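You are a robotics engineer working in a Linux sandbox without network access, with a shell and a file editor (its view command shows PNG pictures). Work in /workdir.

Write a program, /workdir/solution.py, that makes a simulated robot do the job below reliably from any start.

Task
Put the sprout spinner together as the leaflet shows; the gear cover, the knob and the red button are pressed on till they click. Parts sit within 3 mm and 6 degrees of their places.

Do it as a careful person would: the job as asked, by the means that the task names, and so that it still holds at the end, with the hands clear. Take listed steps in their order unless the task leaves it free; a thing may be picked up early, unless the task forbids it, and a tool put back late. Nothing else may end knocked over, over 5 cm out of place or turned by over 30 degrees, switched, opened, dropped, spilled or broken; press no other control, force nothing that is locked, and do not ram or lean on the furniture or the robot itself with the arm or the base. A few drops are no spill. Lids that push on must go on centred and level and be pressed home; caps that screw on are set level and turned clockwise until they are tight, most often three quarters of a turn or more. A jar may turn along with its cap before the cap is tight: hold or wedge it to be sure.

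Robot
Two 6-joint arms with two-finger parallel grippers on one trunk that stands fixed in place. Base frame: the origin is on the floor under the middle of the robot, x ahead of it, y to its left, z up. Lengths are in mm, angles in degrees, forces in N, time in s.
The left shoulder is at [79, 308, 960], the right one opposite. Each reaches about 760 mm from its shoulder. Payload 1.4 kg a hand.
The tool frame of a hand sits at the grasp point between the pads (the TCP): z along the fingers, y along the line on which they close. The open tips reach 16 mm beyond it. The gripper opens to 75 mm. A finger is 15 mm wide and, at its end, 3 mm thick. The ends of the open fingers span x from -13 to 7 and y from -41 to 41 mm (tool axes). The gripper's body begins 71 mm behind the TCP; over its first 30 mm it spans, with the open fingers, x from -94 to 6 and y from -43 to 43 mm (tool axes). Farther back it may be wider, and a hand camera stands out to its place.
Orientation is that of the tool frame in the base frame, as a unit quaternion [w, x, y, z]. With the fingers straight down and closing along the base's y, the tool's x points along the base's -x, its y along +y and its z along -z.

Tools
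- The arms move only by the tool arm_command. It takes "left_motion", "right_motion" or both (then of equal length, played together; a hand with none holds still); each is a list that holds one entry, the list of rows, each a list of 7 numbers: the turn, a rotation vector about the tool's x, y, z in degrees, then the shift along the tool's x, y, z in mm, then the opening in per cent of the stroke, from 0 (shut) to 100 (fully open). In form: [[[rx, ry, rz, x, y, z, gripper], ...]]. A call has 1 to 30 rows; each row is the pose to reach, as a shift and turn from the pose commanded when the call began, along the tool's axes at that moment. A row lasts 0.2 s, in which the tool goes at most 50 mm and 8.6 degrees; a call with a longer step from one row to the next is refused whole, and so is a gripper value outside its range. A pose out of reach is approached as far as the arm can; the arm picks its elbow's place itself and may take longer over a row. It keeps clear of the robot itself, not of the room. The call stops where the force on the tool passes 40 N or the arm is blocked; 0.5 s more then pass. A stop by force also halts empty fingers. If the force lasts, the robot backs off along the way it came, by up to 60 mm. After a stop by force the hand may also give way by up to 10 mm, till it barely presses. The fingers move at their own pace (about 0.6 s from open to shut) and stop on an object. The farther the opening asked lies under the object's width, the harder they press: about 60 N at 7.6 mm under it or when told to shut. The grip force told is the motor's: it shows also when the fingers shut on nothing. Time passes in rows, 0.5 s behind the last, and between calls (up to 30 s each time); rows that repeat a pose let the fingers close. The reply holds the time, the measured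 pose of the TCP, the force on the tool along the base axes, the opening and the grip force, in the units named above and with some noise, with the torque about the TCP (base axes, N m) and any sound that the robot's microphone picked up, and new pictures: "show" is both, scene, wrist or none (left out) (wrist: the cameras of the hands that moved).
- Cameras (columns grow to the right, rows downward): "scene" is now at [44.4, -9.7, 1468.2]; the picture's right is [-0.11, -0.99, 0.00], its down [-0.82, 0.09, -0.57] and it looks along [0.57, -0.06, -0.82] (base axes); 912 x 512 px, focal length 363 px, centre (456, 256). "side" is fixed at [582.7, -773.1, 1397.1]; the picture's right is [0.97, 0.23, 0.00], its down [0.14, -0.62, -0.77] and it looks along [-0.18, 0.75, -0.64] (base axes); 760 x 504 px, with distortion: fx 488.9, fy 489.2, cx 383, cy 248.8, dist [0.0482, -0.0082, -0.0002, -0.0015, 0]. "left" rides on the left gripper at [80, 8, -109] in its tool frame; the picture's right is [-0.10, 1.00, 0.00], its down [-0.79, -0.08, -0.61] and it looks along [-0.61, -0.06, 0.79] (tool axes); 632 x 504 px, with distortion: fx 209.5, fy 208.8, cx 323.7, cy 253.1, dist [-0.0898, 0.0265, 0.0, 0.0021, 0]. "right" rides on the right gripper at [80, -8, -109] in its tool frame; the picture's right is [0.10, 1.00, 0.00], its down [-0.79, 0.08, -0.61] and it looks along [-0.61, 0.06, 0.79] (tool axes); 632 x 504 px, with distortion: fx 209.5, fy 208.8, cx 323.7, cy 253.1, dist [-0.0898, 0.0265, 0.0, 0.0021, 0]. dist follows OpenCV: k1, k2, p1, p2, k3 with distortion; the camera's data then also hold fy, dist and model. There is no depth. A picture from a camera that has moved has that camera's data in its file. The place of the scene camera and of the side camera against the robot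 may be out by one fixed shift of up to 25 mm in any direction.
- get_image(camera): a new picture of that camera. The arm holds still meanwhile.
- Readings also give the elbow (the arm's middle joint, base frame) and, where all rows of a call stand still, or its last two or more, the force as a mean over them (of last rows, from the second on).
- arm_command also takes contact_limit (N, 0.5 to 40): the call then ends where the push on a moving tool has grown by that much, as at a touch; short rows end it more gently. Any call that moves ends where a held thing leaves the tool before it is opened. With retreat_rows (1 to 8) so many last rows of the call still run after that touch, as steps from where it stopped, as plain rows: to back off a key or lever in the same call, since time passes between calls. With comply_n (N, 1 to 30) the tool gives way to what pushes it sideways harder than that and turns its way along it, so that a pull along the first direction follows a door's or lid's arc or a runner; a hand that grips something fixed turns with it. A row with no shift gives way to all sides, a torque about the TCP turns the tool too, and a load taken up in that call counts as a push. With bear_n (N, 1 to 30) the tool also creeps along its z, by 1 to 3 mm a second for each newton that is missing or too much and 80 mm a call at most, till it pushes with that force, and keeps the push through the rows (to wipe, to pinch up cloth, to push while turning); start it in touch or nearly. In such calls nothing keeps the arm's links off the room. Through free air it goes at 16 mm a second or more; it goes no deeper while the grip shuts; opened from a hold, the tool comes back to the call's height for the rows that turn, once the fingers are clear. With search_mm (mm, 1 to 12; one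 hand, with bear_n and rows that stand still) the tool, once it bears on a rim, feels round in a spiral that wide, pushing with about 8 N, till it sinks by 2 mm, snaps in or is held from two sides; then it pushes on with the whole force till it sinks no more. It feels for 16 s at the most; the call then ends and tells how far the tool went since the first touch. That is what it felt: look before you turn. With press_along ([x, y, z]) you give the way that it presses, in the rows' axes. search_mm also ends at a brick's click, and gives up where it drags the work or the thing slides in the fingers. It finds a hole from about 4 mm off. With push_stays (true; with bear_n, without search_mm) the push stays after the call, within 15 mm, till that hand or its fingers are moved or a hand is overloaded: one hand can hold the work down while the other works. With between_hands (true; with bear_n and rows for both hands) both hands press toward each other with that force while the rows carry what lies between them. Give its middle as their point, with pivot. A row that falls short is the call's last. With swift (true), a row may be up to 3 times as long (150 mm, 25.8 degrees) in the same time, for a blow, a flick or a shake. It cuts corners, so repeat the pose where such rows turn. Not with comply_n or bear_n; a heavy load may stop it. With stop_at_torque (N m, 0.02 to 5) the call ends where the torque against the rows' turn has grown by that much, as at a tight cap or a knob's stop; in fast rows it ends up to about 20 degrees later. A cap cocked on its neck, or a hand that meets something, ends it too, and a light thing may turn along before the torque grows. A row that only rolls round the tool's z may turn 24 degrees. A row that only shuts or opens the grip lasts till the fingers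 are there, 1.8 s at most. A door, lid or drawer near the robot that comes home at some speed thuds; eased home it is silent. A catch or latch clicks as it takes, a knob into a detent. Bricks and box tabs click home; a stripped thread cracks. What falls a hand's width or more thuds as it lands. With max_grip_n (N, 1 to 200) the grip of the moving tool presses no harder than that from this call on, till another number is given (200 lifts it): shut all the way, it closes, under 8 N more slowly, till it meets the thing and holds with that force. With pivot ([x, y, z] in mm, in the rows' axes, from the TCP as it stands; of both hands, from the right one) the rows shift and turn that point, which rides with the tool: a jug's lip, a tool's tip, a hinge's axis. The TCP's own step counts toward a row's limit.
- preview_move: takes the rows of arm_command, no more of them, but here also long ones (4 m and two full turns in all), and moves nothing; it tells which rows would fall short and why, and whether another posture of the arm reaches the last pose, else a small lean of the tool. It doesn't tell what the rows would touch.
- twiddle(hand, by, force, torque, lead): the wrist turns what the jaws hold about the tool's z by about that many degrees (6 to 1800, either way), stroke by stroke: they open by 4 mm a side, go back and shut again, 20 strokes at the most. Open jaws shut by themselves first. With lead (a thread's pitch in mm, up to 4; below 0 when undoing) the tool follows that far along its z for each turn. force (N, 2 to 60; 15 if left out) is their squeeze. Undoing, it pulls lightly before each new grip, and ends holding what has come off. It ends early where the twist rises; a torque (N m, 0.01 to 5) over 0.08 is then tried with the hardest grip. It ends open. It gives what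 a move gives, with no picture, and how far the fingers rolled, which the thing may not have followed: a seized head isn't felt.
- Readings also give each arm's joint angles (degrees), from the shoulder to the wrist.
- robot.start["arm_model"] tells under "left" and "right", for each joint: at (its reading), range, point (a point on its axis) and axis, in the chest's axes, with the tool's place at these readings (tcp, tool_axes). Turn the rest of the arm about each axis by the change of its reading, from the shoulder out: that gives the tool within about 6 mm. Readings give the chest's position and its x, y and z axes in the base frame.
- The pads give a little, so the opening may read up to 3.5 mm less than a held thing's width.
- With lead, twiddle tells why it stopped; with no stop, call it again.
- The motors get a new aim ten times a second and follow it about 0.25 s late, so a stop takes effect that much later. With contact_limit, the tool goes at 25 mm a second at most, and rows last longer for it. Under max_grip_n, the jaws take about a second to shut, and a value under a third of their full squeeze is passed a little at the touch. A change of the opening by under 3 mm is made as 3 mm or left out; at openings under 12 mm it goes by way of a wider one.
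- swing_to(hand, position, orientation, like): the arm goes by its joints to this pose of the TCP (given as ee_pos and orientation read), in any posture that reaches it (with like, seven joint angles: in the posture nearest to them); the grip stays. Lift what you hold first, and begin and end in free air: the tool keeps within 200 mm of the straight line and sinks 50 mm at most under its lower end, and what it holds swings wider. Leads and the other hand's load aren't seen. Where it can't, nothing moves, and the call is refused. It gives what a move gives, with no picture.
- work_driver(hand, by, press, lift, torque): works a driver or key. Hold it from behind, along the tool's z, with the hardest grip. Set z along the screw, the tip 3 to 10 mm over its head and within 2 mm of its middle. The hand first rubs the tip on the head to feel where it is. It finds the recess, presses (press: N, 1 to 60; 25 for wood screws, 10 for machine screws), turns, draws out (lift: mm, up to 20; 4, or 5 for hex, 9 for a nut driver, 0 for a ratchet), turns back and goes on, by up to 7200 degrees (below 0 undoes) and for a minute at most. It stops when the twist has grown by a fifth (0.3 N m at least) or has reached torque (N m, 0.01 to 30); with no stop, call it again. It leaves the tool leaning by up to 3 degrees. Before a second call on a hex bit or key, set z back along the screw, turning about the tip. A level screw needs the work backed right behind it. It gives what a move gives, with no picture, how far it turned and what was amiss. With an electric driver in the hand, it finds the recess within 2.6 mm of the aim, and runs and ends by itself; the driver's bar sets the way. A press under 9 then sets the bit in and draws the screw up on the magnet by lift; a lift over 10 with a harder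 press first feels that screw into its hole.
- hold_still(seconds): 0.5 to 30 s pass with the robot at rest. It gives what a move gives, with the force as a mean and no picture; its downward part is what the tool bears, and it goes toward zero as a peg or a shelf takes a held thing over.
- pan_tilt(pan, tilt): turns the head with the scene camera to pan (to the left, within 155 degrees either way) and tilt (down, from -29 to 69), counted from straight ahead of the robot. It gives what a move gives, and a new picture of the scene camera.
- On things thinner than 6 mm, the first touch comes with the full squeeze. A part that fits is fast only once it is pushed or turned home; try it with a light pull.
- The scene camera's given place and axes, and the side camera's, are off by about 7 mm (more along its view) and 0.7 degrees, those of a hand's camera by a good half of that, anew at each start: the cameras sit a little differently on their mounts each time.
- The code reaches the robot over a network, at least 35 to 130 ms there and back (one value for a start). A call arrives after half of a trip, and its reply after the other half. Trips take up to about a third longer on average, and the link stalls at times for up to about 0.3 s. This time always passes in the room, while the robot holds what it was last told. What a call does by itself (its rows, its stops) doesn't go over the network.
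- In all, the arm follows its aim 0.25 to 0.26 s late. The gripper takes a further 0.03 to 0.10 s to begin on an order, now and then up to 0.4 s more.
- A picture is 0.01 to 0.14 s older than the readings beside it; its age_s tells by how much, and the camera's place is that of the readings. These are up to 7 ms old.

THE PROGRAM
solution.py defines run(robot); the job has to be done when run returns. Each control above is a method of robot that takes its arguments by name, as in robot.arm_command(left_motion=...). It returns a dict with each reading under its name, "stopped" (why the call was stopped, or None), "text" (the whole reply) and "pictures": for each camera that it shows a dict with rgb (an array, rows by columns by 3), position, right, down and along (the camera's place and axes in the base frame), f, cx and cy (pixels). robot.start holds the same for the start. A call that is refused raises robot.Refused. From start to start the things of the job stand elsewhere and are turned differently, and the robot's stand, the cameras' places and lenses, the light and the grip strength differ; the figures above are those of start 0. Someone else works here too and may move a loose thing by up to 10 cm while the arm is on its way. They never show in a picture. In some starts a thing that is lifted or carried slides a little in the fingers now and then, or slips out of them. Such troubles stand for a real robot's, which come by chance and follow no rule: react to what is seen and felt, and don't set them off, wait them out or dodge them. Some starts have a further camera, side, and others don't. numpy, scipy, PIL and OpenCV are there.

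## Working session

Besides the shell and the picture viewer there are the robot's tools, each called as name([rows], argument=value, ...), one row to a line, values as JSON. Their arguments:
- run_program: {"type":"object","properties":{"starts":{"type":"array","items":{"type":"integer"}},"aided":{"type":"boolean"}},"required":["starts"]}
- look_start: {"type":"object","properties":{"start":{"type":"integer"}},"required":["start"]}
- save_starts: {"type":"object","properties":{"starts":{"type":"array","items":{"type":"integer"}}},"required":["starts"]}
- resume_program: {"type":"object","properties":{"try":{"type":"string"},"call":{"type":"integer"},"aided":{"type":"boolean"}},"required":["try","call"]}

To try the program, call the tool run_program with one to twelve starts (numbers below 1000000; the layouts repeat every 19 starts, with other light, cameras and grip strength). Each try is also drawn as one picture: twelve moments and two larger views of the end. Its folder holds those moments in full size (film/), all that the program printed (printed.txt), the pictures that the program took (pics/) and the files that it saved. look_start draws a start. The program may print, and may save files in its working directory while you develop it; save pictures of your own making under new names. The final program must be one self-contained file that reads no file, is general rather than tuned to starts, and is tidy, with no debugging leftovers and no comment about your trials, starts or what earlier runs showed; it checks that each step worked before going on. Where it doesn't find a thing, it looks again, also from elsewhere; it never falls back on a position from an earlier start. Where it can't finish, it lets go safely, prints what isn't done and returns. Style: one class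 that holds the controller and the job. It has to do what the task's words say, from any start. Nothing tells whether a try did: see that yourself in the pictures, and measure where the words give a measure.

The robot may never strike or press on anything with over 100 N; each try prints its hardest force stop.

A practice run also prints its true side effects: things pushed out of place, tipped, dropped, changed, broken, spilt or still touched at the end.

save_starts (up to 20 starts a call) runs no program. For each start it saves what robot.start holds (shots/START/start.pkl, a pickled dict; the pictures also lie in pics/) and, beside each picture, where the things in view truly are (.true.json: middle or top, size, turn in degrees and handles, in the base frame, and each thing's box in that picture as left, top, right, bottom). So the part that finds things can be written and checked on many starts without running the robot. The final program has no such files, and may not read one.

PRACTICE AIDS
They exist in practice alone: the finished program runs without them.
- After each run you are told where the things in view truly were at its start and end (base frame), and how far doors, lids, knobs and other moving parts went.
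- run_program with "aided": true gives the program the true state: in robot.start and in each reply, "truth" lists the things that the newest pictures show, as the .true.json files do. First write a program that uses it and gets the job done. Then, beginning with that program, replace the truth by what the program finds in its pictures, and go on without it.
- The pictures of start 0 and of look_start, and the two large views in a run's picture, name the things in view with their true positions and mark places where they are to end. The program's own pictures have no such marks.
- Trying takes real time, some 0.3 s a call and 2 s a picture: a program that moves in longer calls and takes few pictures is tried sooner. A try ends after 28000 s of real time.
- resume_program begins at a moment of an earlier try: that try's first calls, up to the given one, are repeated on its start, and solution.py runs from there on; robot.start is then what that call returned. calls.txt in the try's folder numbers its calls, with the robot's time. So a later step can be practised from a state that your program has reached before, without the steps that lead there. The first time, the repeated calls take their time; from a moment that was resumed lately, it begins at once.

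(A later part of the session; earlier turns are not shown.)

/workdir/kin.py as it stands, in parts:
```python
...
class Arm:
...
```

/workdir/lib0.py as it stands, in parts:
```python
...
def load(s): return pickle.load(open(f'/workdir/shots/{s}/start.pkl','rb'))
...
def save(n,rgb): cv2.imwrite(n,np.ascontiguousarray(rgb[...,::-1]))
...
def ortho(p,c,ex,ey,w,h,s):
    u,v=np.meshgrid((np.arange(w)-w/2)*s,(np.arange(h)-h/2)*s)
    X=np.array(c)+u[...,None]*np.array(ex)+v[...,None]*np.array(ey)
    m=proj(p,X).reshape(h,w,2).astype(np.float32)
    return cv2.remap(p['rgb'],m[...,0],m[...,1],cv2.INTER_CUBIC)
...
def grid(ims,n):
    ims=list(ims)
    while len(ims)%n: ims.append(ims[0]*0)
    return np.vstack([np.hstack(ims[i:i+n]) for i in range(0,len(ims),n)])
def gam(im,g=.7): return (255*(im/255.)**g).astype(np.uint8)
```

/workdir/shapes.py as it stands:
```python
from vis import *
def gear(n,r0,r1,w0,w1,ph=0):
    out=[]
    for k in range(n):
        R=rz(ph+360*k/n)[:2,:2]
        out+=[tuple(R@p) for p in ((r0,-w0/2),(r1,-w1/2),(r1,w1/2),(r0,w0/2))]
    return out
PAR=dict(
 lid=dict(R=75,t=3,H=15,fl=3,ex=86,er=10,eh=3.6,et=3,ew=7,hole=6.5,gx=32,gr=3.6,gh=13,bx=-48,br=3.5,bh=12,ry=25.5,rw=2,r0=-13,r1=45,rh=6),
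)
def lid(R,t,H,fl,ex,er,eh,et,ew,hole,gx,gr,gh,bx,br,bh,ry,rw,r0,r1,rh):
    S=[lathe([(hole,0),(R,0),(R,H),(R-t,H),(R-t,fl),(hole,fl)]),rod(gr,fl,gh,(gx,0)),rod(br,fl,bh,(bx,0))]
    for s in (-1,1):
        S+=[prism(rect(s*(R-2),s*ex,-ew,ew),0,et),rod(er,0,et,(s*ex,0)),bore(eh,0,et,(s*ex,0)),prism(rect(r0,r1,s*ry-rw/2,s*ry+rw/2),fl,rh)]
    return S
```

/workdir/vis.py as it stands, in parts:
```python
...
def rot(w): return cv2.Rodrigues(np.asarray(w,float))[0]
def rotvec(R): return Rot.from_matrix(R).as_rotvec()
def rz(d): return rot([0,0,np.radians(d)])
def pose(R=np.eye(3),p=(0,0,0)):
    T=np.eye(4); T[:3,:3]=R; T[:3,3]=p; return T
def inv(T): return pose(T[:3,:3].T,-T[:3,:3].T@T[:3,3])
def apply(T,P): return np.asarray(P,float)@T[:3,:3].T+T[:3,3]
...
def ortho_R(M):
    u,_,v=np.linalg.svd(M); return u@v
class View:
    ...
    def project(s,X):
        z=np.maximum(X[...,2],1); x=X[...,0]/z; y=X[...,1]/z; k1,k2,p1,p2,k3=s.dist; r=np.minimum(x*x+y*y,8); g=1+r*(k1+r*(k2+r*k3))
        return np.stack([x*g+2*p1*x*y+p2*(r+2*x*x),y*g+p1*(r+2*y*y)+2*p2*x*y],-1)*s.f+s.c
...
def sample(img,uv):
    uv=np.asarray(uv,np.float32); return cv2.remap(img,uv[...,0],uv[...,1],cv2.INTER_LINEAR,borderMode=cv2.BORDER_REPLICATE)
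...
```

View /workdir/v/a.png

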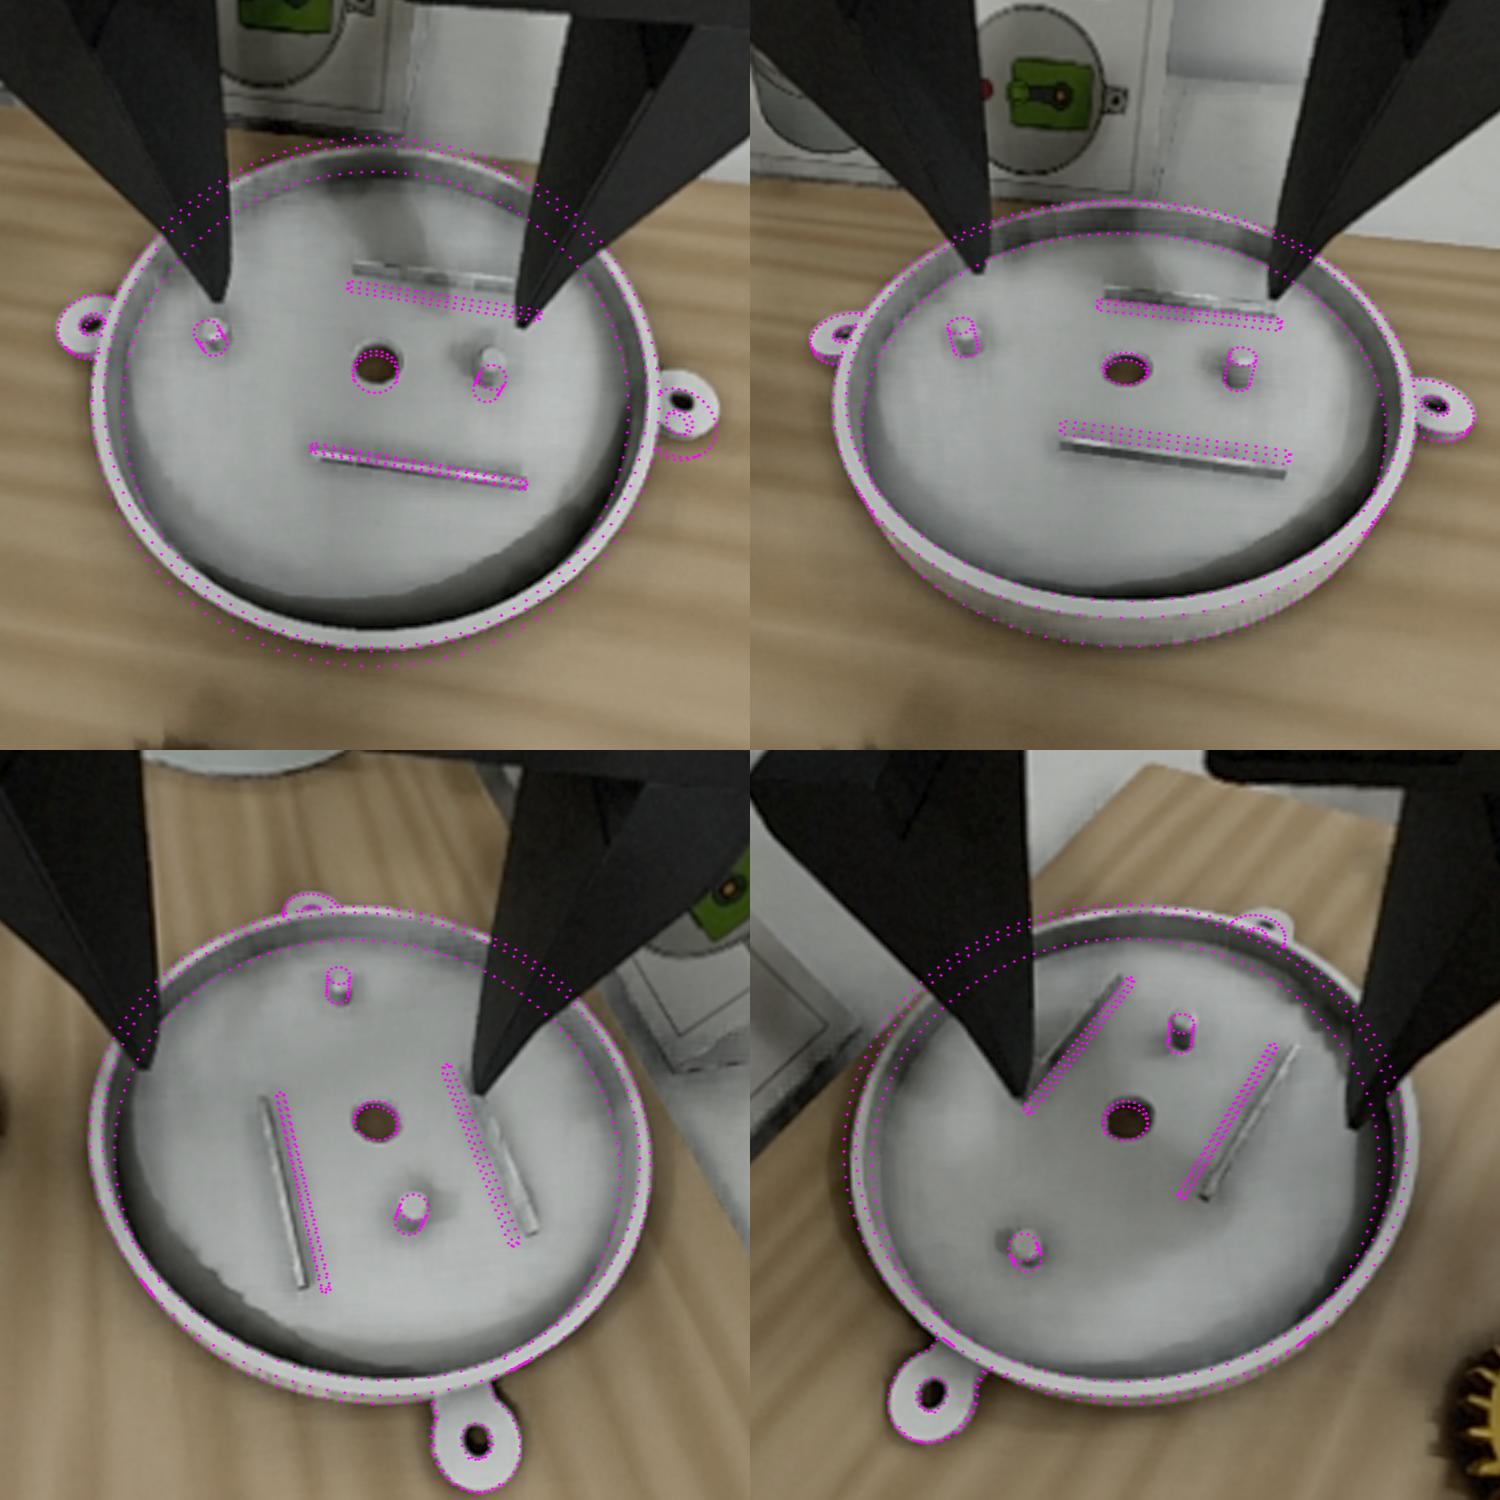

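```bash
cd /workdir; cat > dev1.py <<'E'
import pickle, time
from vis import *
from kin import Arm
DOWN=np.diag([-1.,1,-1])
def ori(yaw=0,tilt=0,roll=0): return rz(yaw)@rot([0,-np.radians(tilt),0])@DOWN@rot([0,0,-np.radians(roll)])
def q2R(q): return Rot.from_quat([q[1],q[2],q[3],q[0]]).as_matrix()
def radial(h,p): return np.degrees(np.arctan2(p[1]-(300 if h=='left' else -300),p[0]-60))
class J:
    def __init__(s,r):
        s.r=r; s.last=r.start; s.A={h:Arm(r.start['arm_model'][h]) for h in ('left','right')}
        s.cmd={h:s.meas(h) for h in s.A}; s.g={h:r.start[h+'_gripper_width']/.75 for h in s.A}; s.log=[]
        s.g={h:min(100,round(g)) for h,g in s.g.items()}
    def meas(s,h): return pose(q2R(s.last[h+'_orientation']),s.last[h+'_ee_pos'])
    def ik(s,h,T,q=None):
        if q is None: q=np.radians([radial(h,T[:3,3])*(1 if h=='right' else -1),30,90,40,90,0])
        return s.A[h].ik(T[:3,3],T[:3,:3],q)
    def fk(s,h,q): p,R=s.A[h].fk(q)[:2]; return pose(R,p)
    def ok(s,h,T):
        q,e=s.ik(h,T); return e<.5 and q[2]>np.radians(42) and abs(q[3])<np.radians(84) and abs(q[5])<np.radians(112)
    def auto(s,h,p,t0=0,dy=0,roll=0):
        for t in range(int(t0),90,2):
            T=pose(ori(radial(h,p)+dy,t,roll),p)
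            if s.ok(h,T): return T
        raise Exception('no reach %s'%p)
    def send(s,h,Ts,g=None,tag='',**k):
        g=s.g[h] if g is None else g; s.g[h]=g; I=inv(s.cmd[h])
        rows=[[float(x) for x in (*np.degrees(rotvec((I@T)[:3,:3])),*(I@T)[:3,3],g)] for T in Ts]
        t=time.time(); o=s.r.arm_command(**{h+'_motion':[rows]},**k); s.last=o; s.cmd[h]=Ts[-1]
        if 'reach' in o['text'] or o['stopped']:
            print(h,tag,o['stopped'],[l for l in o['text'].split('\n') if 'reach' in l]); s.cmd[h]=s.meas(h)
        s.log.append(dict(o,tag=tag,hand=h,cmd=Ts[-1],rows=Ts,kw=k,g=g,wall=time.time()-t)); return o
    def go(s,h,T,hold=2,**k):
        q0,_=s.ik(h,s.cmd[h]); q1,_=s.ik(h,T,q0)
        for n in range(1,29):
            P=[s.fk(h,q0+(q1-q0)*i/n) for i in range(n+1)]
            if max(max(np.linalg.norm((x-y)[:3,3])/35,np.linalg.norm(rotvec(x[:3,:3].T@y[:3,:3]))/np.radians(7)) for x,y in zip(P,P[1:]))<1: break
        return s.send(h,P[1:-1]+[T]*(1+hold),**k)
    def line(s,h,T,step=10,hold=2,**k):
        T0=s.cmd[h]; w=rotvec(T0[:3,:3].T@T[:3,:3]); d=(T-T0)[:3,3]
        n=min(30-hold,int(max(np.linalg.norm(d)/step,np.degrees(np.linalg.norm(w))/6))+1)
        return s.send(h,[pose(T0[:3,:3]@rot(w*i/n),T0[:3,3]+d*i/n) for i in range(1,n+1)]+[T]*hold,**k)
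    def pic(s,cam,tag=''):
        o=s.r.get_image(camera=cam); s.log.append(dict(o,tag=tag,hand=cam)); return o
    def dump(s): pickle.dump(s.log,open('shots.pkl','wb'))
E
cat > solution.py <<'E'
import sys; sys.path.insert(0,'/workdir')
from dev1 import *
def run(robot):
    j=J(robot); rs=np.random.RandomState(1); t0=time.time()
    T={t['name']:t for t in robot.start['truth']}; b=np.array(T['spinner bowl']['centre'])
    j.go('right',j.auto('right',[330,-400,1000],10)); j.go('left',j.auto('left',[330,400,1000],10))
    j.pic('scene','scene')
    for h,sg in (('left',1),('right',-1)):
        for g in (0,30,60,100): j.go(h,j.auto(h,[520,300*sg,1100],80),hold=5,g=g,show='wrist',tag='self')
    # left camera looks at the right hand
    j.go('right',pose(ori(0,20),[450,-120,1000]))
    j.go('left',pose(ori(-80,50),[430,-20,1010]),show='wrist',tag='other')
    for R in (ori(-45,20),ori(45,20),ori(80,10),ori(-80,10)):
        j.go('right',pose(R,[430,-140,1000])); j.pic('left','other')
    j.go('left',j.auto('left',[330,400,1000],10))
    for h,sg in (('right',-1),('left',1)):
        n=0
        while n<22:
            p=[rs.uniform(b[0]-220,b[0]+30),b[1]+sg*rs.uniform(-20,400),rs.uniform(885,940)]
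            try: Tt=j.auto(h,p,rs.uniform(-10,30),rs.uniform(-50,50))
            except Exception: continue
            if Tt[2,2]>-.75: continue
            j.go(h,Tt,show='wrist',tag='cal'); n+=1
        j.go(h,j.auto(h,[330,400*sg,1000],10))
    print('wall',time.time()-t0)
    h='right'; T0=j.auto(h,[470,0,900],20); j.go(h,T0)
    for ax in range(3):
        for d in list(np.arange(0,6.1,.75))+list(np.arange(6,-6.1,-.75))+[0]:
            Tt=T0.copy(); Tt[ax,3]+=d; j.send(h,[Tt],tag='step')
    for i in range(4): j.send(h,[T0]*10,tag='rest')
    j.dump(); print('wall',time.time()-t0)
E
```

```text
(no output)
```

run_program(starts=[2,4,7], aided=true)

```text
start 2: the program ran to its end; ended at 269 s after 154 calls; force stops 0; side effects: none; picture: runs/006_start2/film.png
truly, at the start (base frame, mm): spinner bowl middle [524.0, -30.0, 799.0], turned -90.0 degrees; spinner basket middle [544.0, 160.0, 783.0], turned -90.0 degrees; drive plate middle [525.0, 348.0, 765.0], turned -128.0 degrees; spinner lid middle [529.0, -265.0, 763.0], turned -90.0 degrees; small gear middle [358.0, 123.0, 766.0], turned -57.0 degrees; large gear middle [403.0, -244.0, 771.0], turned -14.0 degrees; spinner crank middle [354.0, -347.0, 767.0], turned 171.0 degrees; gear cover middle [388.0, -27.0, 763.0], turned 9.0 degrees; crank knob middle [480.0, -407.0, 769.0], turned 13.0 degrees; brake button middle [390.0, 300.0, 763.0], turned -23.0 degrees; spinner board middle [474.0, -30.0, 755.0], turned -90.0 degrees
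truly, at the end (base frame, mm): spinner bowl middle [524.0, -30.0, 799.0], turned -90.0 degrees; spinner basket middle [544.0, 160.0, 783.0], turned -90.0 degrees; drive plate middle [525.0, 348.0, 765.0], turned -128.0 degrees; spinner lid middle [529.0, -265.0, 763.0], turned -90.0 degrees; small gear middle [358.0, 123.0, 766.0], turned -57.0 degrees; large gear middle [403.0, -244.0, 771.0], turned -14.0 degrees; spinner crank middle [354.0, -347.0, 767.0], turned 171.0 degrees; gear cover middle [388.0, -27.0, 763.0], turned 9.0 degrees; crank knob middle [480.0, -407.0, 769.0], turned 13.0 degrees; brake button middle [390.0, 300.0, 763.0], turned -23.0 degrees; spinner board middle [474.0, -30.0, 755.0], turned -90.0 degrees; spinner leaflet middle [744.0, -51.0, 873.0], turned -91.0 degrees; door lever middle [189.0, 622.0, 1021.0], turned to -0.0 degrees (shut 0.0, open 40.0)
truly, parts that move: door lever turns from 0 (shut) to 40 (open) degrees: -0 at the start, -0 to -0 on the way, -0 at the end
right  None ['right hand out of reach, approached as far as the arm can: row 24 (row 24: joint 4 at its end (1 is at the shoulder); short by 11.0 mm and 6.0 degrees)']
wall 254.01966452598572
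wall 344.51606154441833

start 4: the program ran to its end; ended at 261 s after 154 calls; force stops 0; side effects: none; picture: runs/006_start4/film.png
truly, at the start (base frame, mm): spinner bowl middle [598.0, -35.0, 799.0], turned -24.0 degrees; spinner basket middle [651.0, 200.0, 783.0], turned -82.0 degrees; drive plate middle [562.0, 367.0, 765.0], turned 3.0 degrees; spinner lid middle [629.0, -265.0, 763.0], turned -90.0 degrees; small gear middle [449.0, 38.0, 766.0], turned 133.0 degrees; large gear middle [454.0, -276.0, 771.0], turned -62.0 degrees; spinner crank middle [444.0, -429.0, 767.0], turned 175.0 degrees; gear cover middle [497.0, 137.0, 763.0], turned -164.0 degrees; crank knob middle [555.0, -396.0, 769.0], turned 20.0 degrees; brake button middle [498.0, 261.0, 763.0], turned 8.0 degrees; door lever middle [289.0, 622.0, 1021.0], turned to -0.0 degrees (shut 0.0, open 40.0); door middle [0.0, 622.0, 999.0], turned to 0.0 degrees (shut 0.0, open 100.0); spinner board middle [574.0, -30.0, 755.0], turned -90.0 degrees
truly, at the end (base frame, mm): spinner bowl middle [598.0, -35.0, 799.0], turned -24.0 degrees; spinner basket middle [651.0, 200.0, 783.0], turned -82.0 degrees; drive plate middle [562.0, 367.0, 765.0], turned 3.0 degrees; spinner lid middle [629.0, -265.0, 763.0], turned -90.0 degrees; small gear middle [449.0, 38.0, 766.0], turned 133.0 degrees; large gear middle [454.0, -276.0, 771.0], turned -62.0 degrees; spinner crank middle [444.0, -429.0, 767.0], turned 175.0 degrees; gear cover middle [497.0, 137.0, 763.0], turned -164.0 degrees; crank knob middle [555.0, -396.0, 769.0], turned 20.0 degrees; brake button middle [498.0, 261.0, 763.0], turned 8.0 degrees; spinner board middle [574.0, -30.0, 755.0], turned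 -90.0 degrees; door lever middle [289.0, 622.0, 1021.0], turned to -0.0 degrees (shut 0.0, open 40.0); spinner leaflet middle [847.0, -12.0, 873.0], turned -90.0 degrees; door middle [0.0, 622.0, 999.0], turned to 0.0 degrees (shut 0.0, open 100.0); sprouter leaflet middle [621.0, 69.0, 529.0], turned -90.0 degrees
truly, parts that move: door lever turns from 0 (shut) to 40 (open) degrees: -0 at the start, -0 to -0 on the way, -0 at the end; door turns from 0 (shut) to 100 (open) degrees: 0 at the start, 0 to 0 on the way, 0 at the end
right  None ['right hand out of reach, approached as far as the arm can: row 24 (row 24: joint 4 at its end (1 is at the shoulder); short by 10.0 mm and 6.0 degrees)']
wall 251.79844450950623
wall 342.07009649276733

start 7: the program ran to its end; ended at 260 s after 154 calls; force stops 0; side effects: none; picture: runs/006_start7/film.png
truly, at the start (base frame, mm): spinner bowl middle [574.0, 20.0, 799.0], turned -90.0 degrees; spinner basket middle [570.0, 208.0, 783.0], turned -6.0 degrees; drive plate middle [478.0, 383.0, 765.0], turned 23.0 degrees; spinner lid middle [579.0, -215.0, 763.0], turned -90.0 degrees; small gear middle [376.0, -219.0, 766.0], turned 60.0 degrees; large gear middle [439.0, -180.0, 771.0], turned -90.0 degrees; spinner crank middle [464.0, -256.0, 767.0], turned 60.0 degrees; gear cover middle [414.0, 8.0, 763.0], turned 12.0 degrees; crank knob middle [479.0, -319.0, 769.0], turned 94.0 degrees; brake button middle [604.0, 385.0, 763.0], turned 179.0 degrees; door lever middle [239.0, 672.0, 1021.0], turned to -0.0 degrees (shut 0.0, open 40.0); door middle [-50.0, 672.0, 999.0], turned to 0.0 degrees (shut 0.0, open 100.0); checked napkin middle [570.0, -492.0, 761.0], its own corners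 [[577.0, -447.0, 741.0], [467.0, -470.0, 742.0], [595.0, -500.0, 780.0], [659.0, -546.0, 741.0]], 27% lying open
truly, at the end (base frame, mm): spinner bowl middle [574.0, 20.0, 799.0], turned -90.0 degrees; spinner basket middle [570.0, 208.0, 783.0], turned -6.0 degrees; drive plate middle [478.0, 383.0, 765.0], turned 23.0 degrees; spinner lid middle [579.0, -215.0, 763.0], turned -90.0 degrees; small gear middle [376.0, -219.0, 766.0], turned 60.0 degrees; large gear middle [439.0, -180.0, 771.0], turned -90.0 degrees; spinner crank middle [464.0, -256.0, 767.0], turned 60.0 degrees; gear cover middle [414.0, 8.0, 763.0], turned 12.0 degrees; crank knob middle [479.0, -319.0, 769.0], turned 94.0 degrees; brake button middle [604.0, 385.0, 763.0], turned 179.0 degrees; spinner board middle [524.0, 20.0, 755.0], turned -90.0 degrees; door lever middle [239.0, 672.0, 1021.0], turned to -0.0 degrees (shut 0.0, open 40.0); spinner leaflet middle [786.0, 22.0, 873.0], turned -90.0 degrees; sprouter leaflet middle [571.0, 119.0, 529.0], turned -90.0 degrees
truly, parts that move: door lever turns from 0 (shut) to 40 (open) degrees: -0 at the start, -0 to -0 on the way, -0 at the end; door turns from 0 (shut) to 100 (open) degrees: 0 at the start, 0 to 0 on the way, 0 at the end
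right  None ['right hand out of reach, approached as far as the arm can: row 24 (row 24: joint 4 at its end (1 is at the shoulder); short by 11.0 mm and 6.0 degrees)']
wall 249.29440808296204
wall 338.4168701171875
```

```bash
cd /workdir; ls runs
```

```text
002_start2
003_start2
004_start2
005_start18
006_start2
006_start4
006_start7
```

```bash
cd /workdir
python3 - <<'E'
from lib0 import *; from dev1 import *
np.set_printoptions(suppress=True,linewidth=200)
S=pickle.load(open('runs/006_start4/shots.pkl','rb')); a=Arm(load(4)['arm_model']['right'])
q=np.radians([30,40,70,50,90,0])
for o in S:
    if o['tag'] in('step','rest'):
        q,_=a.ik(o['cmd'][:3,3],o['cmd'][:3,:3],q); qm=np.array(o['right_joint angles'])[a.k]
        if o['tag']=='rest' or S.index(o)%2==0: print(o['tag'],o['t'],np.round(o['cmd'][:3,3]-[470,0,900],2),np.round(np.array(o['right_ee_pos'])-[470,0,900],1),np.round(qm-np.degrees(q),2),o['right_wrist_force'],round(o['wall'],1)) if 0 else None
k=0
for o in S:
    if o['tag'] in('step','rest'):
        k+=1;q,_=a.ik(o['cmd'][:3,3],o['cmd'][:3,:3],q); qm=np.array(o['right_joint angles'])[a.k]
        if o['tag']=='rest' or k%2==0: print(o['t'],np.round(o['cmd'][:3,3]-[470,0,900],2),np.round(np.array(o['right_ee_pos'])-[470,0,900],1),np.round(qm-np.degrees(q),2),o['right_wrist_force'],round(o['wall'],1))
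E
```

```text
187.4 [0.75 0.   0.  ] [12.9 -9.5 -1.5] [-1.44  2.02 -3.29  1.58  1.42  2.75] [-1.6, -2.1, -0.6] 0.8
189.0 [2.25 0.   0.  ] [14.5 -9.3 -2.5] [-1.44  2.02 -3.08  1.37  1.45  2.85] [-2.0, -1.3, 0.4] 0.9
190.6 [3.75 0.   0.  ] [15.6 -8.7 -2.2] [-1.34  2.01 -3.16  1.45  1.49  2.94] [-2.3, -1.0, -0.6] 0.7
192.2 [5.25 0.   0.  ] [16.5 -7.5 -0.8] [-1.14  2.2  -3.72  1.82  1.52  2.84] [2.6, 1.0, 0.4] 0.8
193.8 [6. 0. 0.] [17.3 -8.6 -1.2] [-1.28  1.99 -3.34  1.66  1.54  2.89] [-2.2, 0.0, 0.3] 0.8
195.4 [4.5 0.  0. ] [17.2 -8.9 -1.5] [-1.39  2.4  -4.08  1.98  1.51  2.79] [0.9, 0.3, 0.5] 0.9
197.0 [3. 0. 0.] [14.9 -9.6 -6.4] [-1.39  2.81 -3.81  1.9   1.47  2.7 ] [2.6, 1.2, 0.9] 1.8
198.7 [1.5 0.  0. ] [14.1 -9.6 -6.7] [-1.49  3.22 -4.33  2.32  1.44  2.6 ] [1.9, 1.3, 1.2] 1.1
200.3 [0. 0. 0.] [ 11.9 -10.4  -7. ] [-1.49  2.81 -3.63  1.93  1.4   2.6 ] [1.6, 0.7, -0.1] 1.0
201.9 [-1.5  0.   0. ] [ 10.3 -11.1  -6.8] [-1.5   2.7  -3.43  1.93  1.37  2.51] [3.0, 1.7, 0.1] 0.9
203.5 [-3.  0.  0.] [  9.7 -10.8  -7.2] [-1.6   2.89 -3.61  1.92  1.33  2.41] [2.1, 1.5, -1.2] 0.9
205.1 [-4.5  0.   0. ] [  7.6 -11.6  -7.7] [-1.7   2.67 -3.18  1.71  1.29  2.31] [2.9, 0.8, 0.3] 0.8
206.7 [-6.  0.  0.] [  6.8 -11.4  -7.5] [-1.71  2.75 -3.34  1.69  1.26  2.31] [0.4, 0.0, -0.4] 0.8
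208.3 [0. 0. 0.] [12.6 -8.9 -0.3] [-1.39  1.82 -3.14  1.33  1.4   2.6 ] [-1.9, -1.4, -0.8] 0.9
209.9 [0.  1.5 0. ] [12.9 -8.5 -2.2] [-1.53  2.03 -3.13  1.41  1.35  2.47] [-3.1, -0.8, -1.0] 1.0
211.5 [0. 3. 0.] [12.3 -7.4 -1.9] [-1.57  1.83 -2.9   1.38  1.3   2.44] [-2.2, -1.1, -0.6] 0.9
213.1 [0.  4.5 0. ] [12.7 -6.4 -1.7] [-1.61  1.73 -2.77  1.34  1.26  2.31] [-3.0, -2.0, -1.2] 2.0
214.7 [0. 6. 0.] [12.8 -4.5 -2.2] [-1.55  1.83 -2.73  1.2   1.31  2.38] [-3.1, -2.2, -0.4] 0.8
216.3 [0.   5.25 0.  ] [13.2 -5.  -2.1] [-1.58  1.98 -2.99  1.32  1.33  2.44] [-1.6, -1.5, -0.8] 1.0
217.9 [0.   3.75 0.  ] [11.9 -6.7 -5.4] [-1.44  2.28 -2.93  1.46  1.38  2.57] [2.0, 1.1, 0.2] 0.8
219.5 [0.   2.25 0.  ] [12.2 -7.1 -5.5] [-1.4   2.58 -3.46  1.69  1.43  2.71] [-0.2, -0.4, 0.1] 0.8
221.2 [0.   0.75 0.  ] [11.1 -8.1 -7.8] [-1.36  2.87 -3.38  1.61  1.48  2.74] [2.0, 1.3, 0.7] 0.9
222.8 [ 0.   -0.75  0.  ] [10.8 -9.6 -7.7] [-1.32  2.76 -3.29  1.64  1.42  2.87] [2.4, 1.9, -0.1] 0.8
224.4 [ 0.   -2.25  0.  ] [ 10.8 -10.7  -7.2] [-1.28  2.74 -3.39  1.76  1.47  2.9 ] [2.3, 1.8, 1.2] 0.8
226.0 [ 0.   -3.75  0.  ] [ 10.7 -12.4  -7.3] [-1.24  2.82 -3.49  1.87  1.52  2.94] [-4.1, -1.8, -2.1] 0.9
227.6 [ 0.   -5.25  0.  ] [ 10.7 -13.8  -6.5] [-1.2   2.8  -3.58  1.98  1.57  2.97] [2.3, 1.7, 0.2] 0.8
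229.2 [0. 0. 0.] [ 13.8 -10.3   0.2] [-1.59  2.02 -3.54  1.73  1.5   2.5 ] [-4.5, -2.2, -0.1] 0.8
230.8 [0.   0.   0.75] [ 13.3 -10.3   0.6] [-1.59  1.91 -3.46  1.66  1.5   2.5 ] [-2.3, -1.9, -0.4] 1.7
232.4 [0.   0.   2.25] [ 13.2 -10.6   1. ] [-1.59  2.1  -3.41  1.71  1.4   2.5 ] [-5.8, -4.5, -1.2] 1.1
234.0 [0.   0.   3.75] [ 13.2 -10.3   2. ] [-1.59  2.09 -3.45  1.66  1.5   2.5 ] [-3.2, -2.4, -0.6] 0.8
235.6 [0.   0.   5.25] [ 12.8 -10.5   2.2] [-1.59  2.08 -3.08  1.51  1.5   2.5 ] [-1.9, -1.1, -0.1] 0.9
237.2 [0. 0. 6.] [ 12.8 -10.5   2.2] [-1.59  2.07 -2.9   1.33  1.5   2.5 ] [-0.9, -0.5, -1.2] 0.9
238.9 [0.  0.  4.5] [12.3 -9.8  2.5] [-1.49  2.08 -3.26  1.68  1.4   2.5 ] [7.7, 3.5, 1.8] 1.1
240.5 [0. 0. 3.] [ 12.8 -10.5   1.7] [-1.49  2.2  -3.62  1.93  1.4   2.5 ] [-0.2, -1.1, 0.3] 0.9
242.1 [0.  0.  1.5] [ 13.  -10.8   0.2] [-1.59  2.21 -3.68  1.98  1.4   2.5 ] [-0.4, 0.3, -0.3] 0.8
243.7 [0. 0. 0.] [ 12.2 -11.4  -4. ] [-1.59  2.21 -3.14  1.73  1.4   2.5 ] [2.3, 0.7, 0.8] 0.8
245.3 [ 0.   0.  -1.5] [ 11.9 -11.6  -6.1] [-1.59  2.22 -3.08  1.67  1.4   2.5 ] [1.0, 0.1, 0.1] 0.8
246.9 [ 0.  0. -3.] [ 11.8 -11.6  -6.8] [-1.59  2.22 -3.23  1.81  1.4   2.5 ] [0.5, 0.1, 0.4] 0.8
248.6 [ 0.   0.  -4.5] [ 12.  -11.7 -10. ] [-1.59  2.22 -2.86  1.55  1.4   2.5 ] [1.9, 1.0, 0.5] 0.8
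250.2 [ 0.  0. -6.] [ 11.4 -11.6 -12.1] [-1.59  2.21 -2.7   1.49  1.4   2.5 ] [1.0, 1.5, 0.5] 0.9
253.6 [0. 0. 0.] [ 11.8 -11.5  -6. ] [-1.59  2.11 -2.54  1.23  1.4   2.5 ] [-0.7, -1.1, -0.7] 2.5
256.2 [0. 0. 0.] [ 11.8 -11.5  -5.9] [-1.59  2.11 -2.54  1.23  1.4   2.5 ] [-0.9, -0.7, -0.3] 2.1
258.8 [0. 0. 0.] [ 11.9 -11.4  -5.7] [-1.59  2.11 -2.54  1.23  1.4   2.5 ] [0.0, -0.2, 0.1] 2.8
261.4 [0. 0. 0.] [ 11.9 -11.4  -5.6] [-1.59  2.11 -2.54  1.23  1.4   2.5 ] [-0.4, -0.5, -0.7] 2.0
```

```bash
cd /workdir; python3 - <<'E'
from lib0 import *
S=pickle.load(open('runs/006_start4/shots.pkl','rb'))
ims=[]
for o in S:
    if o['tag']=='self' and o['hand']=='right' and o['g'] in (0,30,100): ims.append(gam(cv2.resize(o['pictures']['right']['rgb'][::-1,::-1][40:340,150:480],(520,480),interpolation=cv2.INTER_CUBIC),.5))
for o in S:
    if o['tag']=='other' and len(ims)<6 and o.get('g') is None: ims.append(gam(cv2.resize(o['pictures']['left']['rgb'][::-1,::-1][40:440,100:530],(520,480),interpolation=cv2.INTER_CUBIC),.5))
save('v/a.png',grid(ims,3))
E
```

```text
(no output)
```

View /workdir/v/a.png

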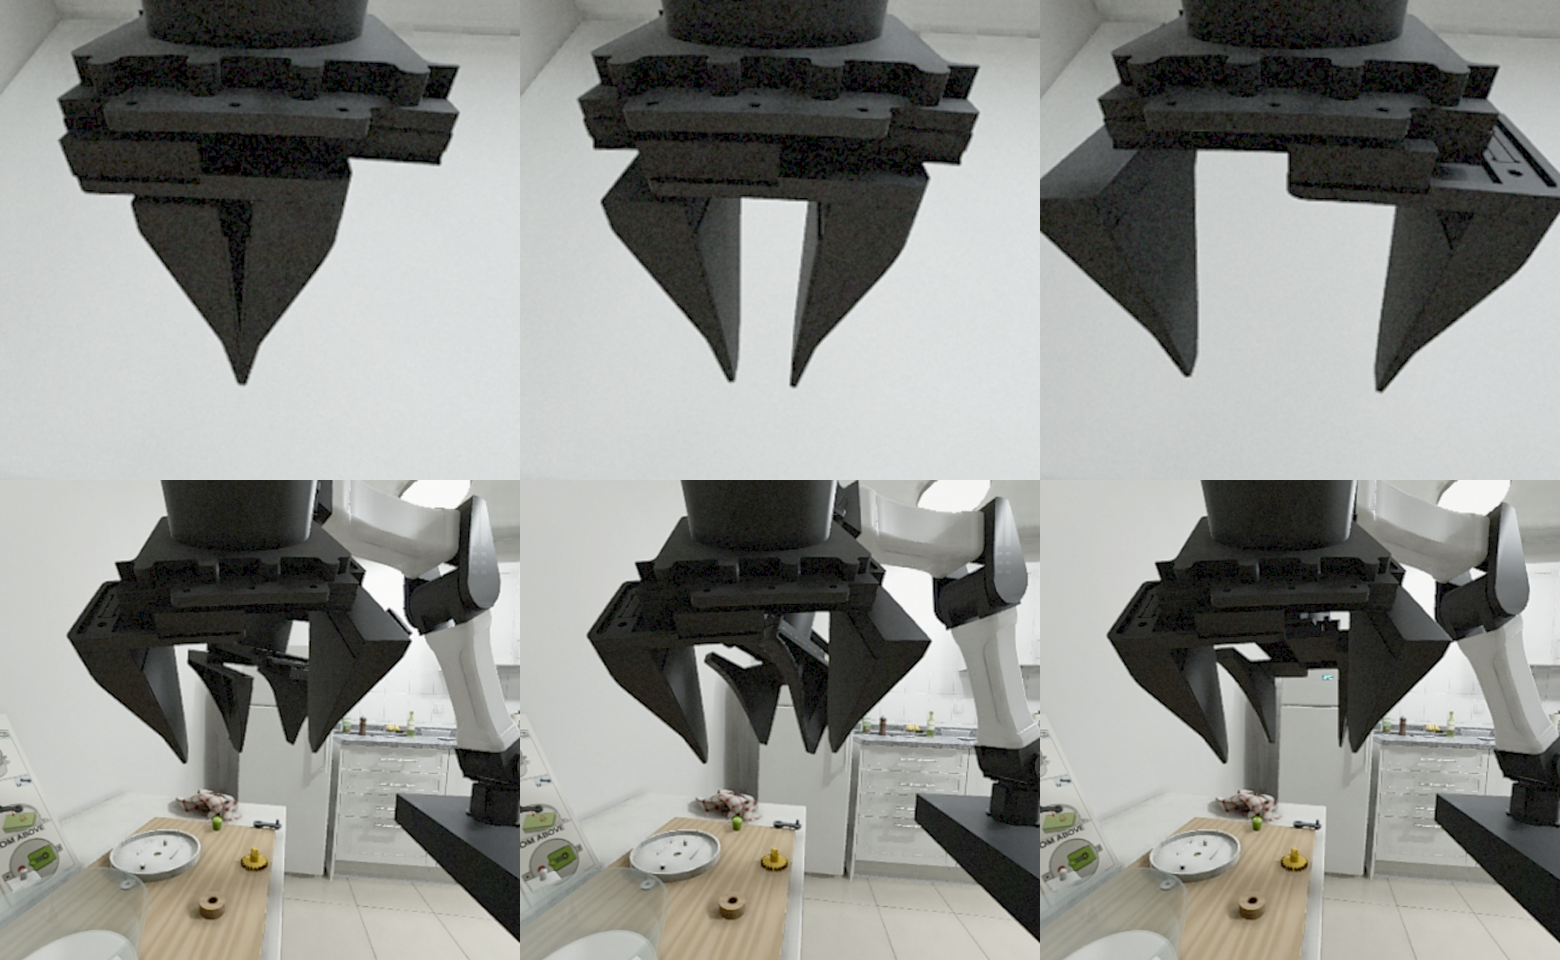

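```bash
cd /workdir; python3 - <<'E'
from lib0 import *; from dev1 import *
ims=[]
for s in (4,7):
  S=pickle.load(open(f'runs/006_start{s}/shots.pkl','rb')); T=None
  for o in S:
    if 'right_ee_pos' in o: T=pose(q2R(o['right_orientation']),o['right_ee_pos'])
    if o['tag']=='other':
        p=o['pictures']['left']; e=apply(inv(T),p['position']); 
        if abs(e[1])<.55*np.linalg.norm(e): continue
        print(np.round(e)); y=37.5*np.sign(e[1])
        im=gam(ortho(p,apply(T,[-30,y,-35]),T[:3,0],T[:3,2],560,560,.25),.5)
        for x in range(-100,41,10): cv2.line(im,(280+(x+30)*4,0),(280+(x+30)*4,560),(255,0,0) if x==0 else (0,160,255),1)
        for z in range(-100,41,10): cv2.line(im,(0,280+(z+35)*4),(560,280+(z+35)*4),(255,0,0) if z==0 else (0,160,255),1)
        ims.append(im)
save('v/a.png',grid(ims[:6],3))
E
```

```text
[ 25. 235. -30.]
[170. 169. -88.]
[-166.  193.   34.]
[ 27. 236. -27.]
[170. 170. -86.]
[-168.  189.   35.]
```

View /workdir/v/a.png

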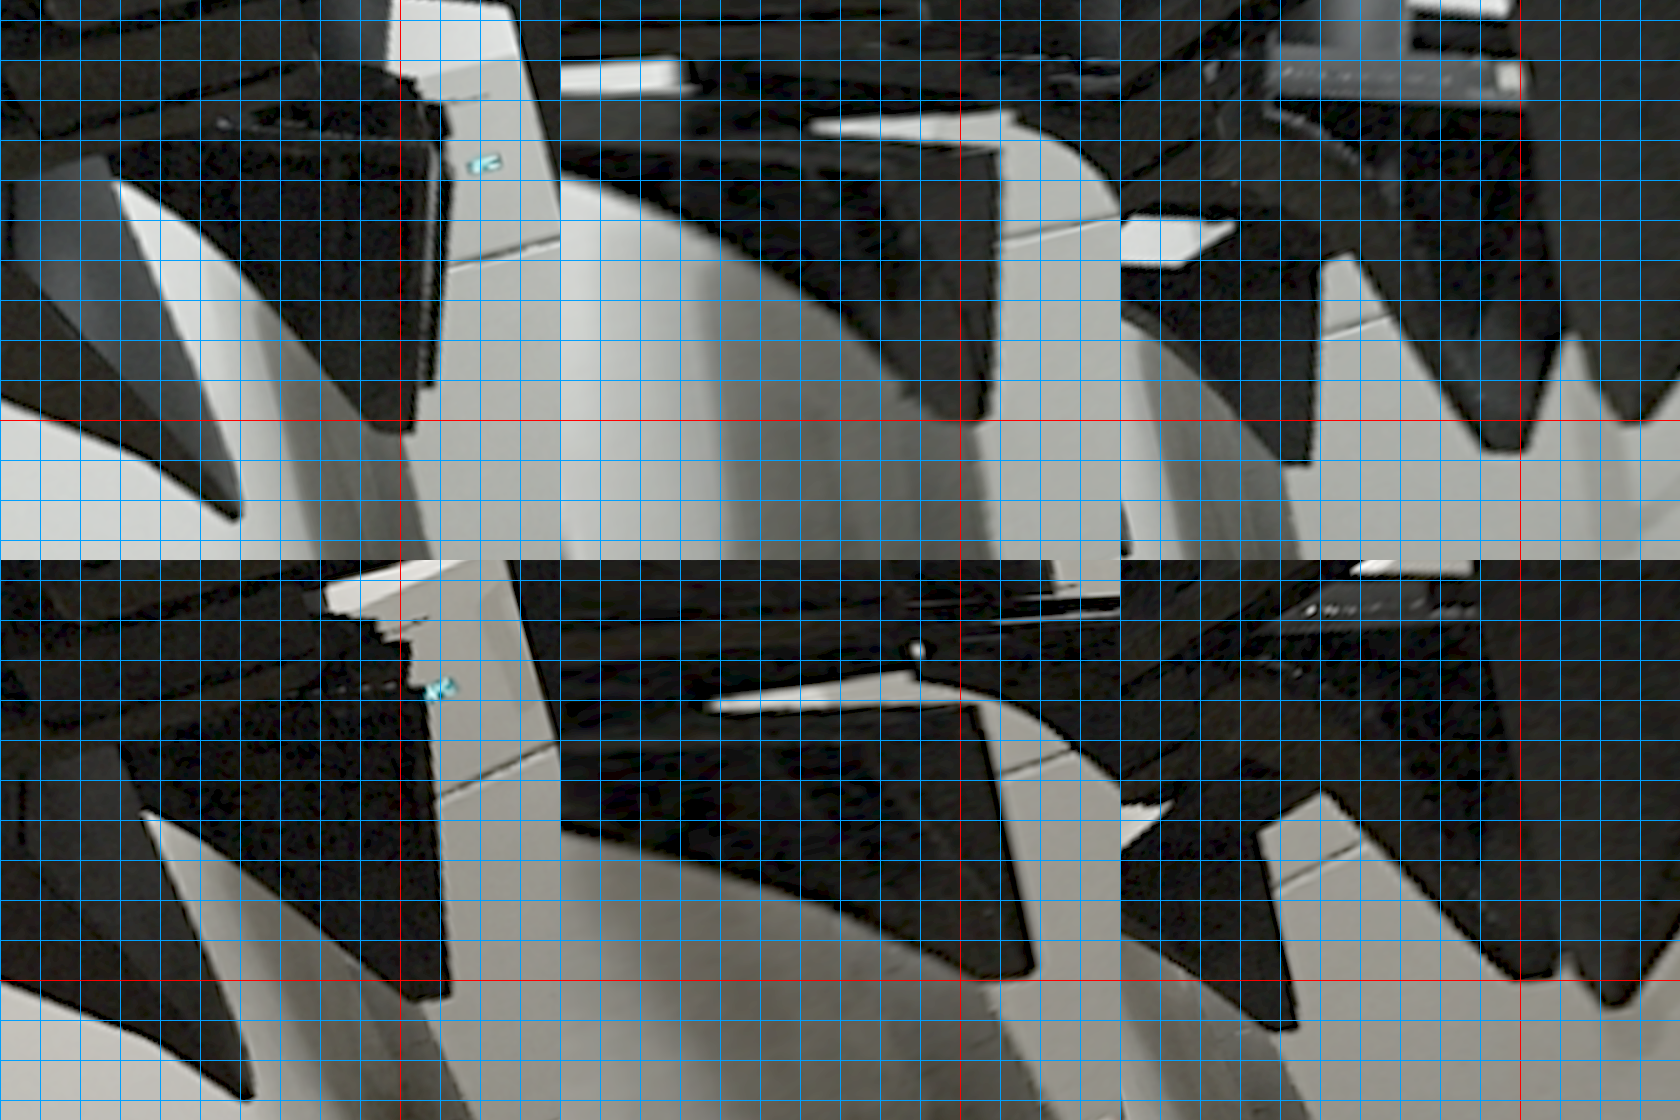

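```bash
cd /workdir; cat > t2.py <<'E'
from lib0 import *; from dev1 import *
np.set_printoptions(suppress=True,linewidth=220,precision=1)
for s,h in ((4,'right'),(4,'left'),(7,'right'),(7,'left'),(2,'right'),(2,'left')):
  S=pickle.load(open(f'runs/006_start{s}/shots.pkl','rb'))
  L=[o for o in S if o['tag']=='self' and o['hand']==h]
  V=[View(o['pictures'][h]) for o in L]; M=[inv(pose(q2R(o[h+'_orientation']),o[h+'_ee_pos']))@v.T for o,v in zip(L,V)]
  M=np.mean(M,0); M[:3,:3]=ortho_R(M[:3,:3]); W=np.array([o[h+'_gripper_width'] for o in L]); print(s,h,W,M[:3,3],np.round(M[:3,:3].T,4).tolist())
  sl=np.linspace(-1.2,1.2,2401)
  def cross(v,phi):
    d=np.c_[np.full_like(sl,-np.sin(phi)),sl,np.full_like(sl,np.cos(phi))]@M[:3,:3]
    g=sample(v.img.mean(2),v.project(d*100)[None])[0]; th=(np.percentile(g,90)+40)/2; k=np.nonzero((g[1:]>th)!=(g[:-1]>th))[0]
    return sl[k]
  tip=None
  for ph in np.r_[np.arange(30,42,.1),np.arange(42,66,3)]:
    C=[cross(v,np.radians(ph)) for v in V]
    if not all(len(c)==4 for c in C[1:]): continue
    if tip is None: tip=ph
    if not (abs(ph-tip-.2)<.01 or (s==4 and (abs(ph%1.5)<.01 or abs(ph%1.5-1.5)<.01))): continue
    out=[]
    for e,sg in ((0,-1),(1,-1),(2,1),(3,1)):
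        ys=np.array([c[e] for c in C[1:]]); a,b=np.polyfit(ys,sg*W[1:]/2,1); out+=[M[0,3]-a*np.sin(np.radians(ph)),sg*(-b+M[1,3]),M[2,3]+a*np.cos(np.radians(ph))]
    print('  %.1f'%ph,np.array(out).reshape(4,3).round(1).tolist())
E
python3 t2.py
```

```text
4 right [ 0.  21.9 45.1 75.1] [  80.2   -8.1 -110.1] [[0.0979, 0.9952, -0.0006], [-0.7874, 0.0771, -0.6116], [-0.6087, 0.0604, 0.7911]]
  30.0 [[14.0, 2.7, 4.5], [12.3, -0.9, 7.4], [12.3, 1.1, 7.4], [16.0, 4.2, 1.2]]
  30.2 [[14.3, 2.8, 3.2], [11.9, -0.9, 7.2], [11.5, 1.2, 7.8], [15.9, 4.4, 0.4]]
  31.5 [[14.3, 3.7, -2.6], [8.2, -1.0, 7.4], [8.2, 1.2, 7.4], [15.6, 5.6, -4.7]]
  33.0 [[14.0, 4.8, -8.2], [3.9, -0.9, 7.3], [4.3, 1.1, 6.7], [15.5, 6.6, -10.5]]
  34.5 [[14.1, 5.8, -13.9], [1.7, -1.0, 4.1], [1.3, 1.2, 4.6], [15.5, 7.6, -16.0]]
  36.0 [[13.9, 6.8, -18.9], [-2.1, -0.8, 3.2], [-1.7, 1.4, 2.6], [15.8, 8.5, -21.5]]
  37.5 [[14.1, 8.4, -23.9], [-3.7, -0.9, -0.7], [-4.6, 1.6, 0.4], [16.2, 10.1, -26.7]]
  39.0 [[14.0, 10.2, -28.4], [-6.6, -1.0, -3.0], [-6.5, 1.4, -3.0], [15.8, 12.2, -30.6]]
  40.5 [[14.0, 12.0, -32.6], [-8.9, -0.9, -5.8], [-8.4, 1.2, -6.3], [16.2, 13.6, -35.1]]
  42.0 [[14.0, 13.6, -36.6], [-10.6, -1.0, -9.3], [-11.6, 1.6, -8.2], [16.1, 15.3, -39.0]]
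  45.0 [[13.9, 16.7, -43.8], [-16.8, -0.5, -13.1], [-15.7, 1.7, -14.2], [16.2, 18.1, -46.1]]
  48.0 [[13.6, 19.6, -50.1], [-20.7, -0.4, -19.3], [-20.6, 2.1, -19.3], [16.2, 20.8, -52.5]]
  51.0 [[13.7, 21.8, -56.2], [-25.3, -0.1, -24.6], [-25.3, 2.5, -24.7], [16.0, 23.5, -58.1]]
  54.0 [[12.3, 23.7, -60.8], [-30.1, 0.1, -29.9], [-30.1, 2.8, -29.9], [15.7, 25.8, -63.3]]
4 left [ 0.  21.9 45.1 75.1] [  79.3    6.8 -109.2] [[-0.0973, 0.9953, -0.0003], [-0.7873, -0.0771, -0.6117], [-0.6088, -0.0593, 0.7911]]
7 right [ 0.  22.  44.8 74.9] [  80.4   -7.8 -110.2] [[0.0969, 0.9953, 0.0006], [-0.7869, 0.077, -0.6122], [-0.6094, 0.0589, 0.7907]]
  30.5 [[11.2, 2.8, 7.3], [12.3, -0.5, 5.5], [10.8, 0.7, 7.9], [13.0, 3.5, 4.3]]
7 left [ 0.  22.  44.8 74.9] [  79.4    7.2 -110. ] [[-0.0989, 0.9951, 0.0017], [-0.7869, -0.0772, -0.6122], [-0.6091, -0.0619, 0.7907]]
2 right [ 0.  21.8 44.9 74.9] [  79.9   -7.3 -108.6] [[0.0967, 0.9953, -0.0012], [-0.7873, 0.0758, -0.6119], [-0.6089, 0.0601, 0.791]]
  31.8 [[3.0, 2.9, 15.4], [1.7, -0.1, 17.5], [2.2, 0.3, 16.7], [3.0, 3.4, 15.4]]
2 left [ 0.  21.8 44.9 74.9] [  79.3    8.8 -109.8] [[-0.0981, 0.9952, -0.0011], [-0.7875, -0.0783, -0.6114], [-0.6085, -0.0591, 0.7914]]
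```

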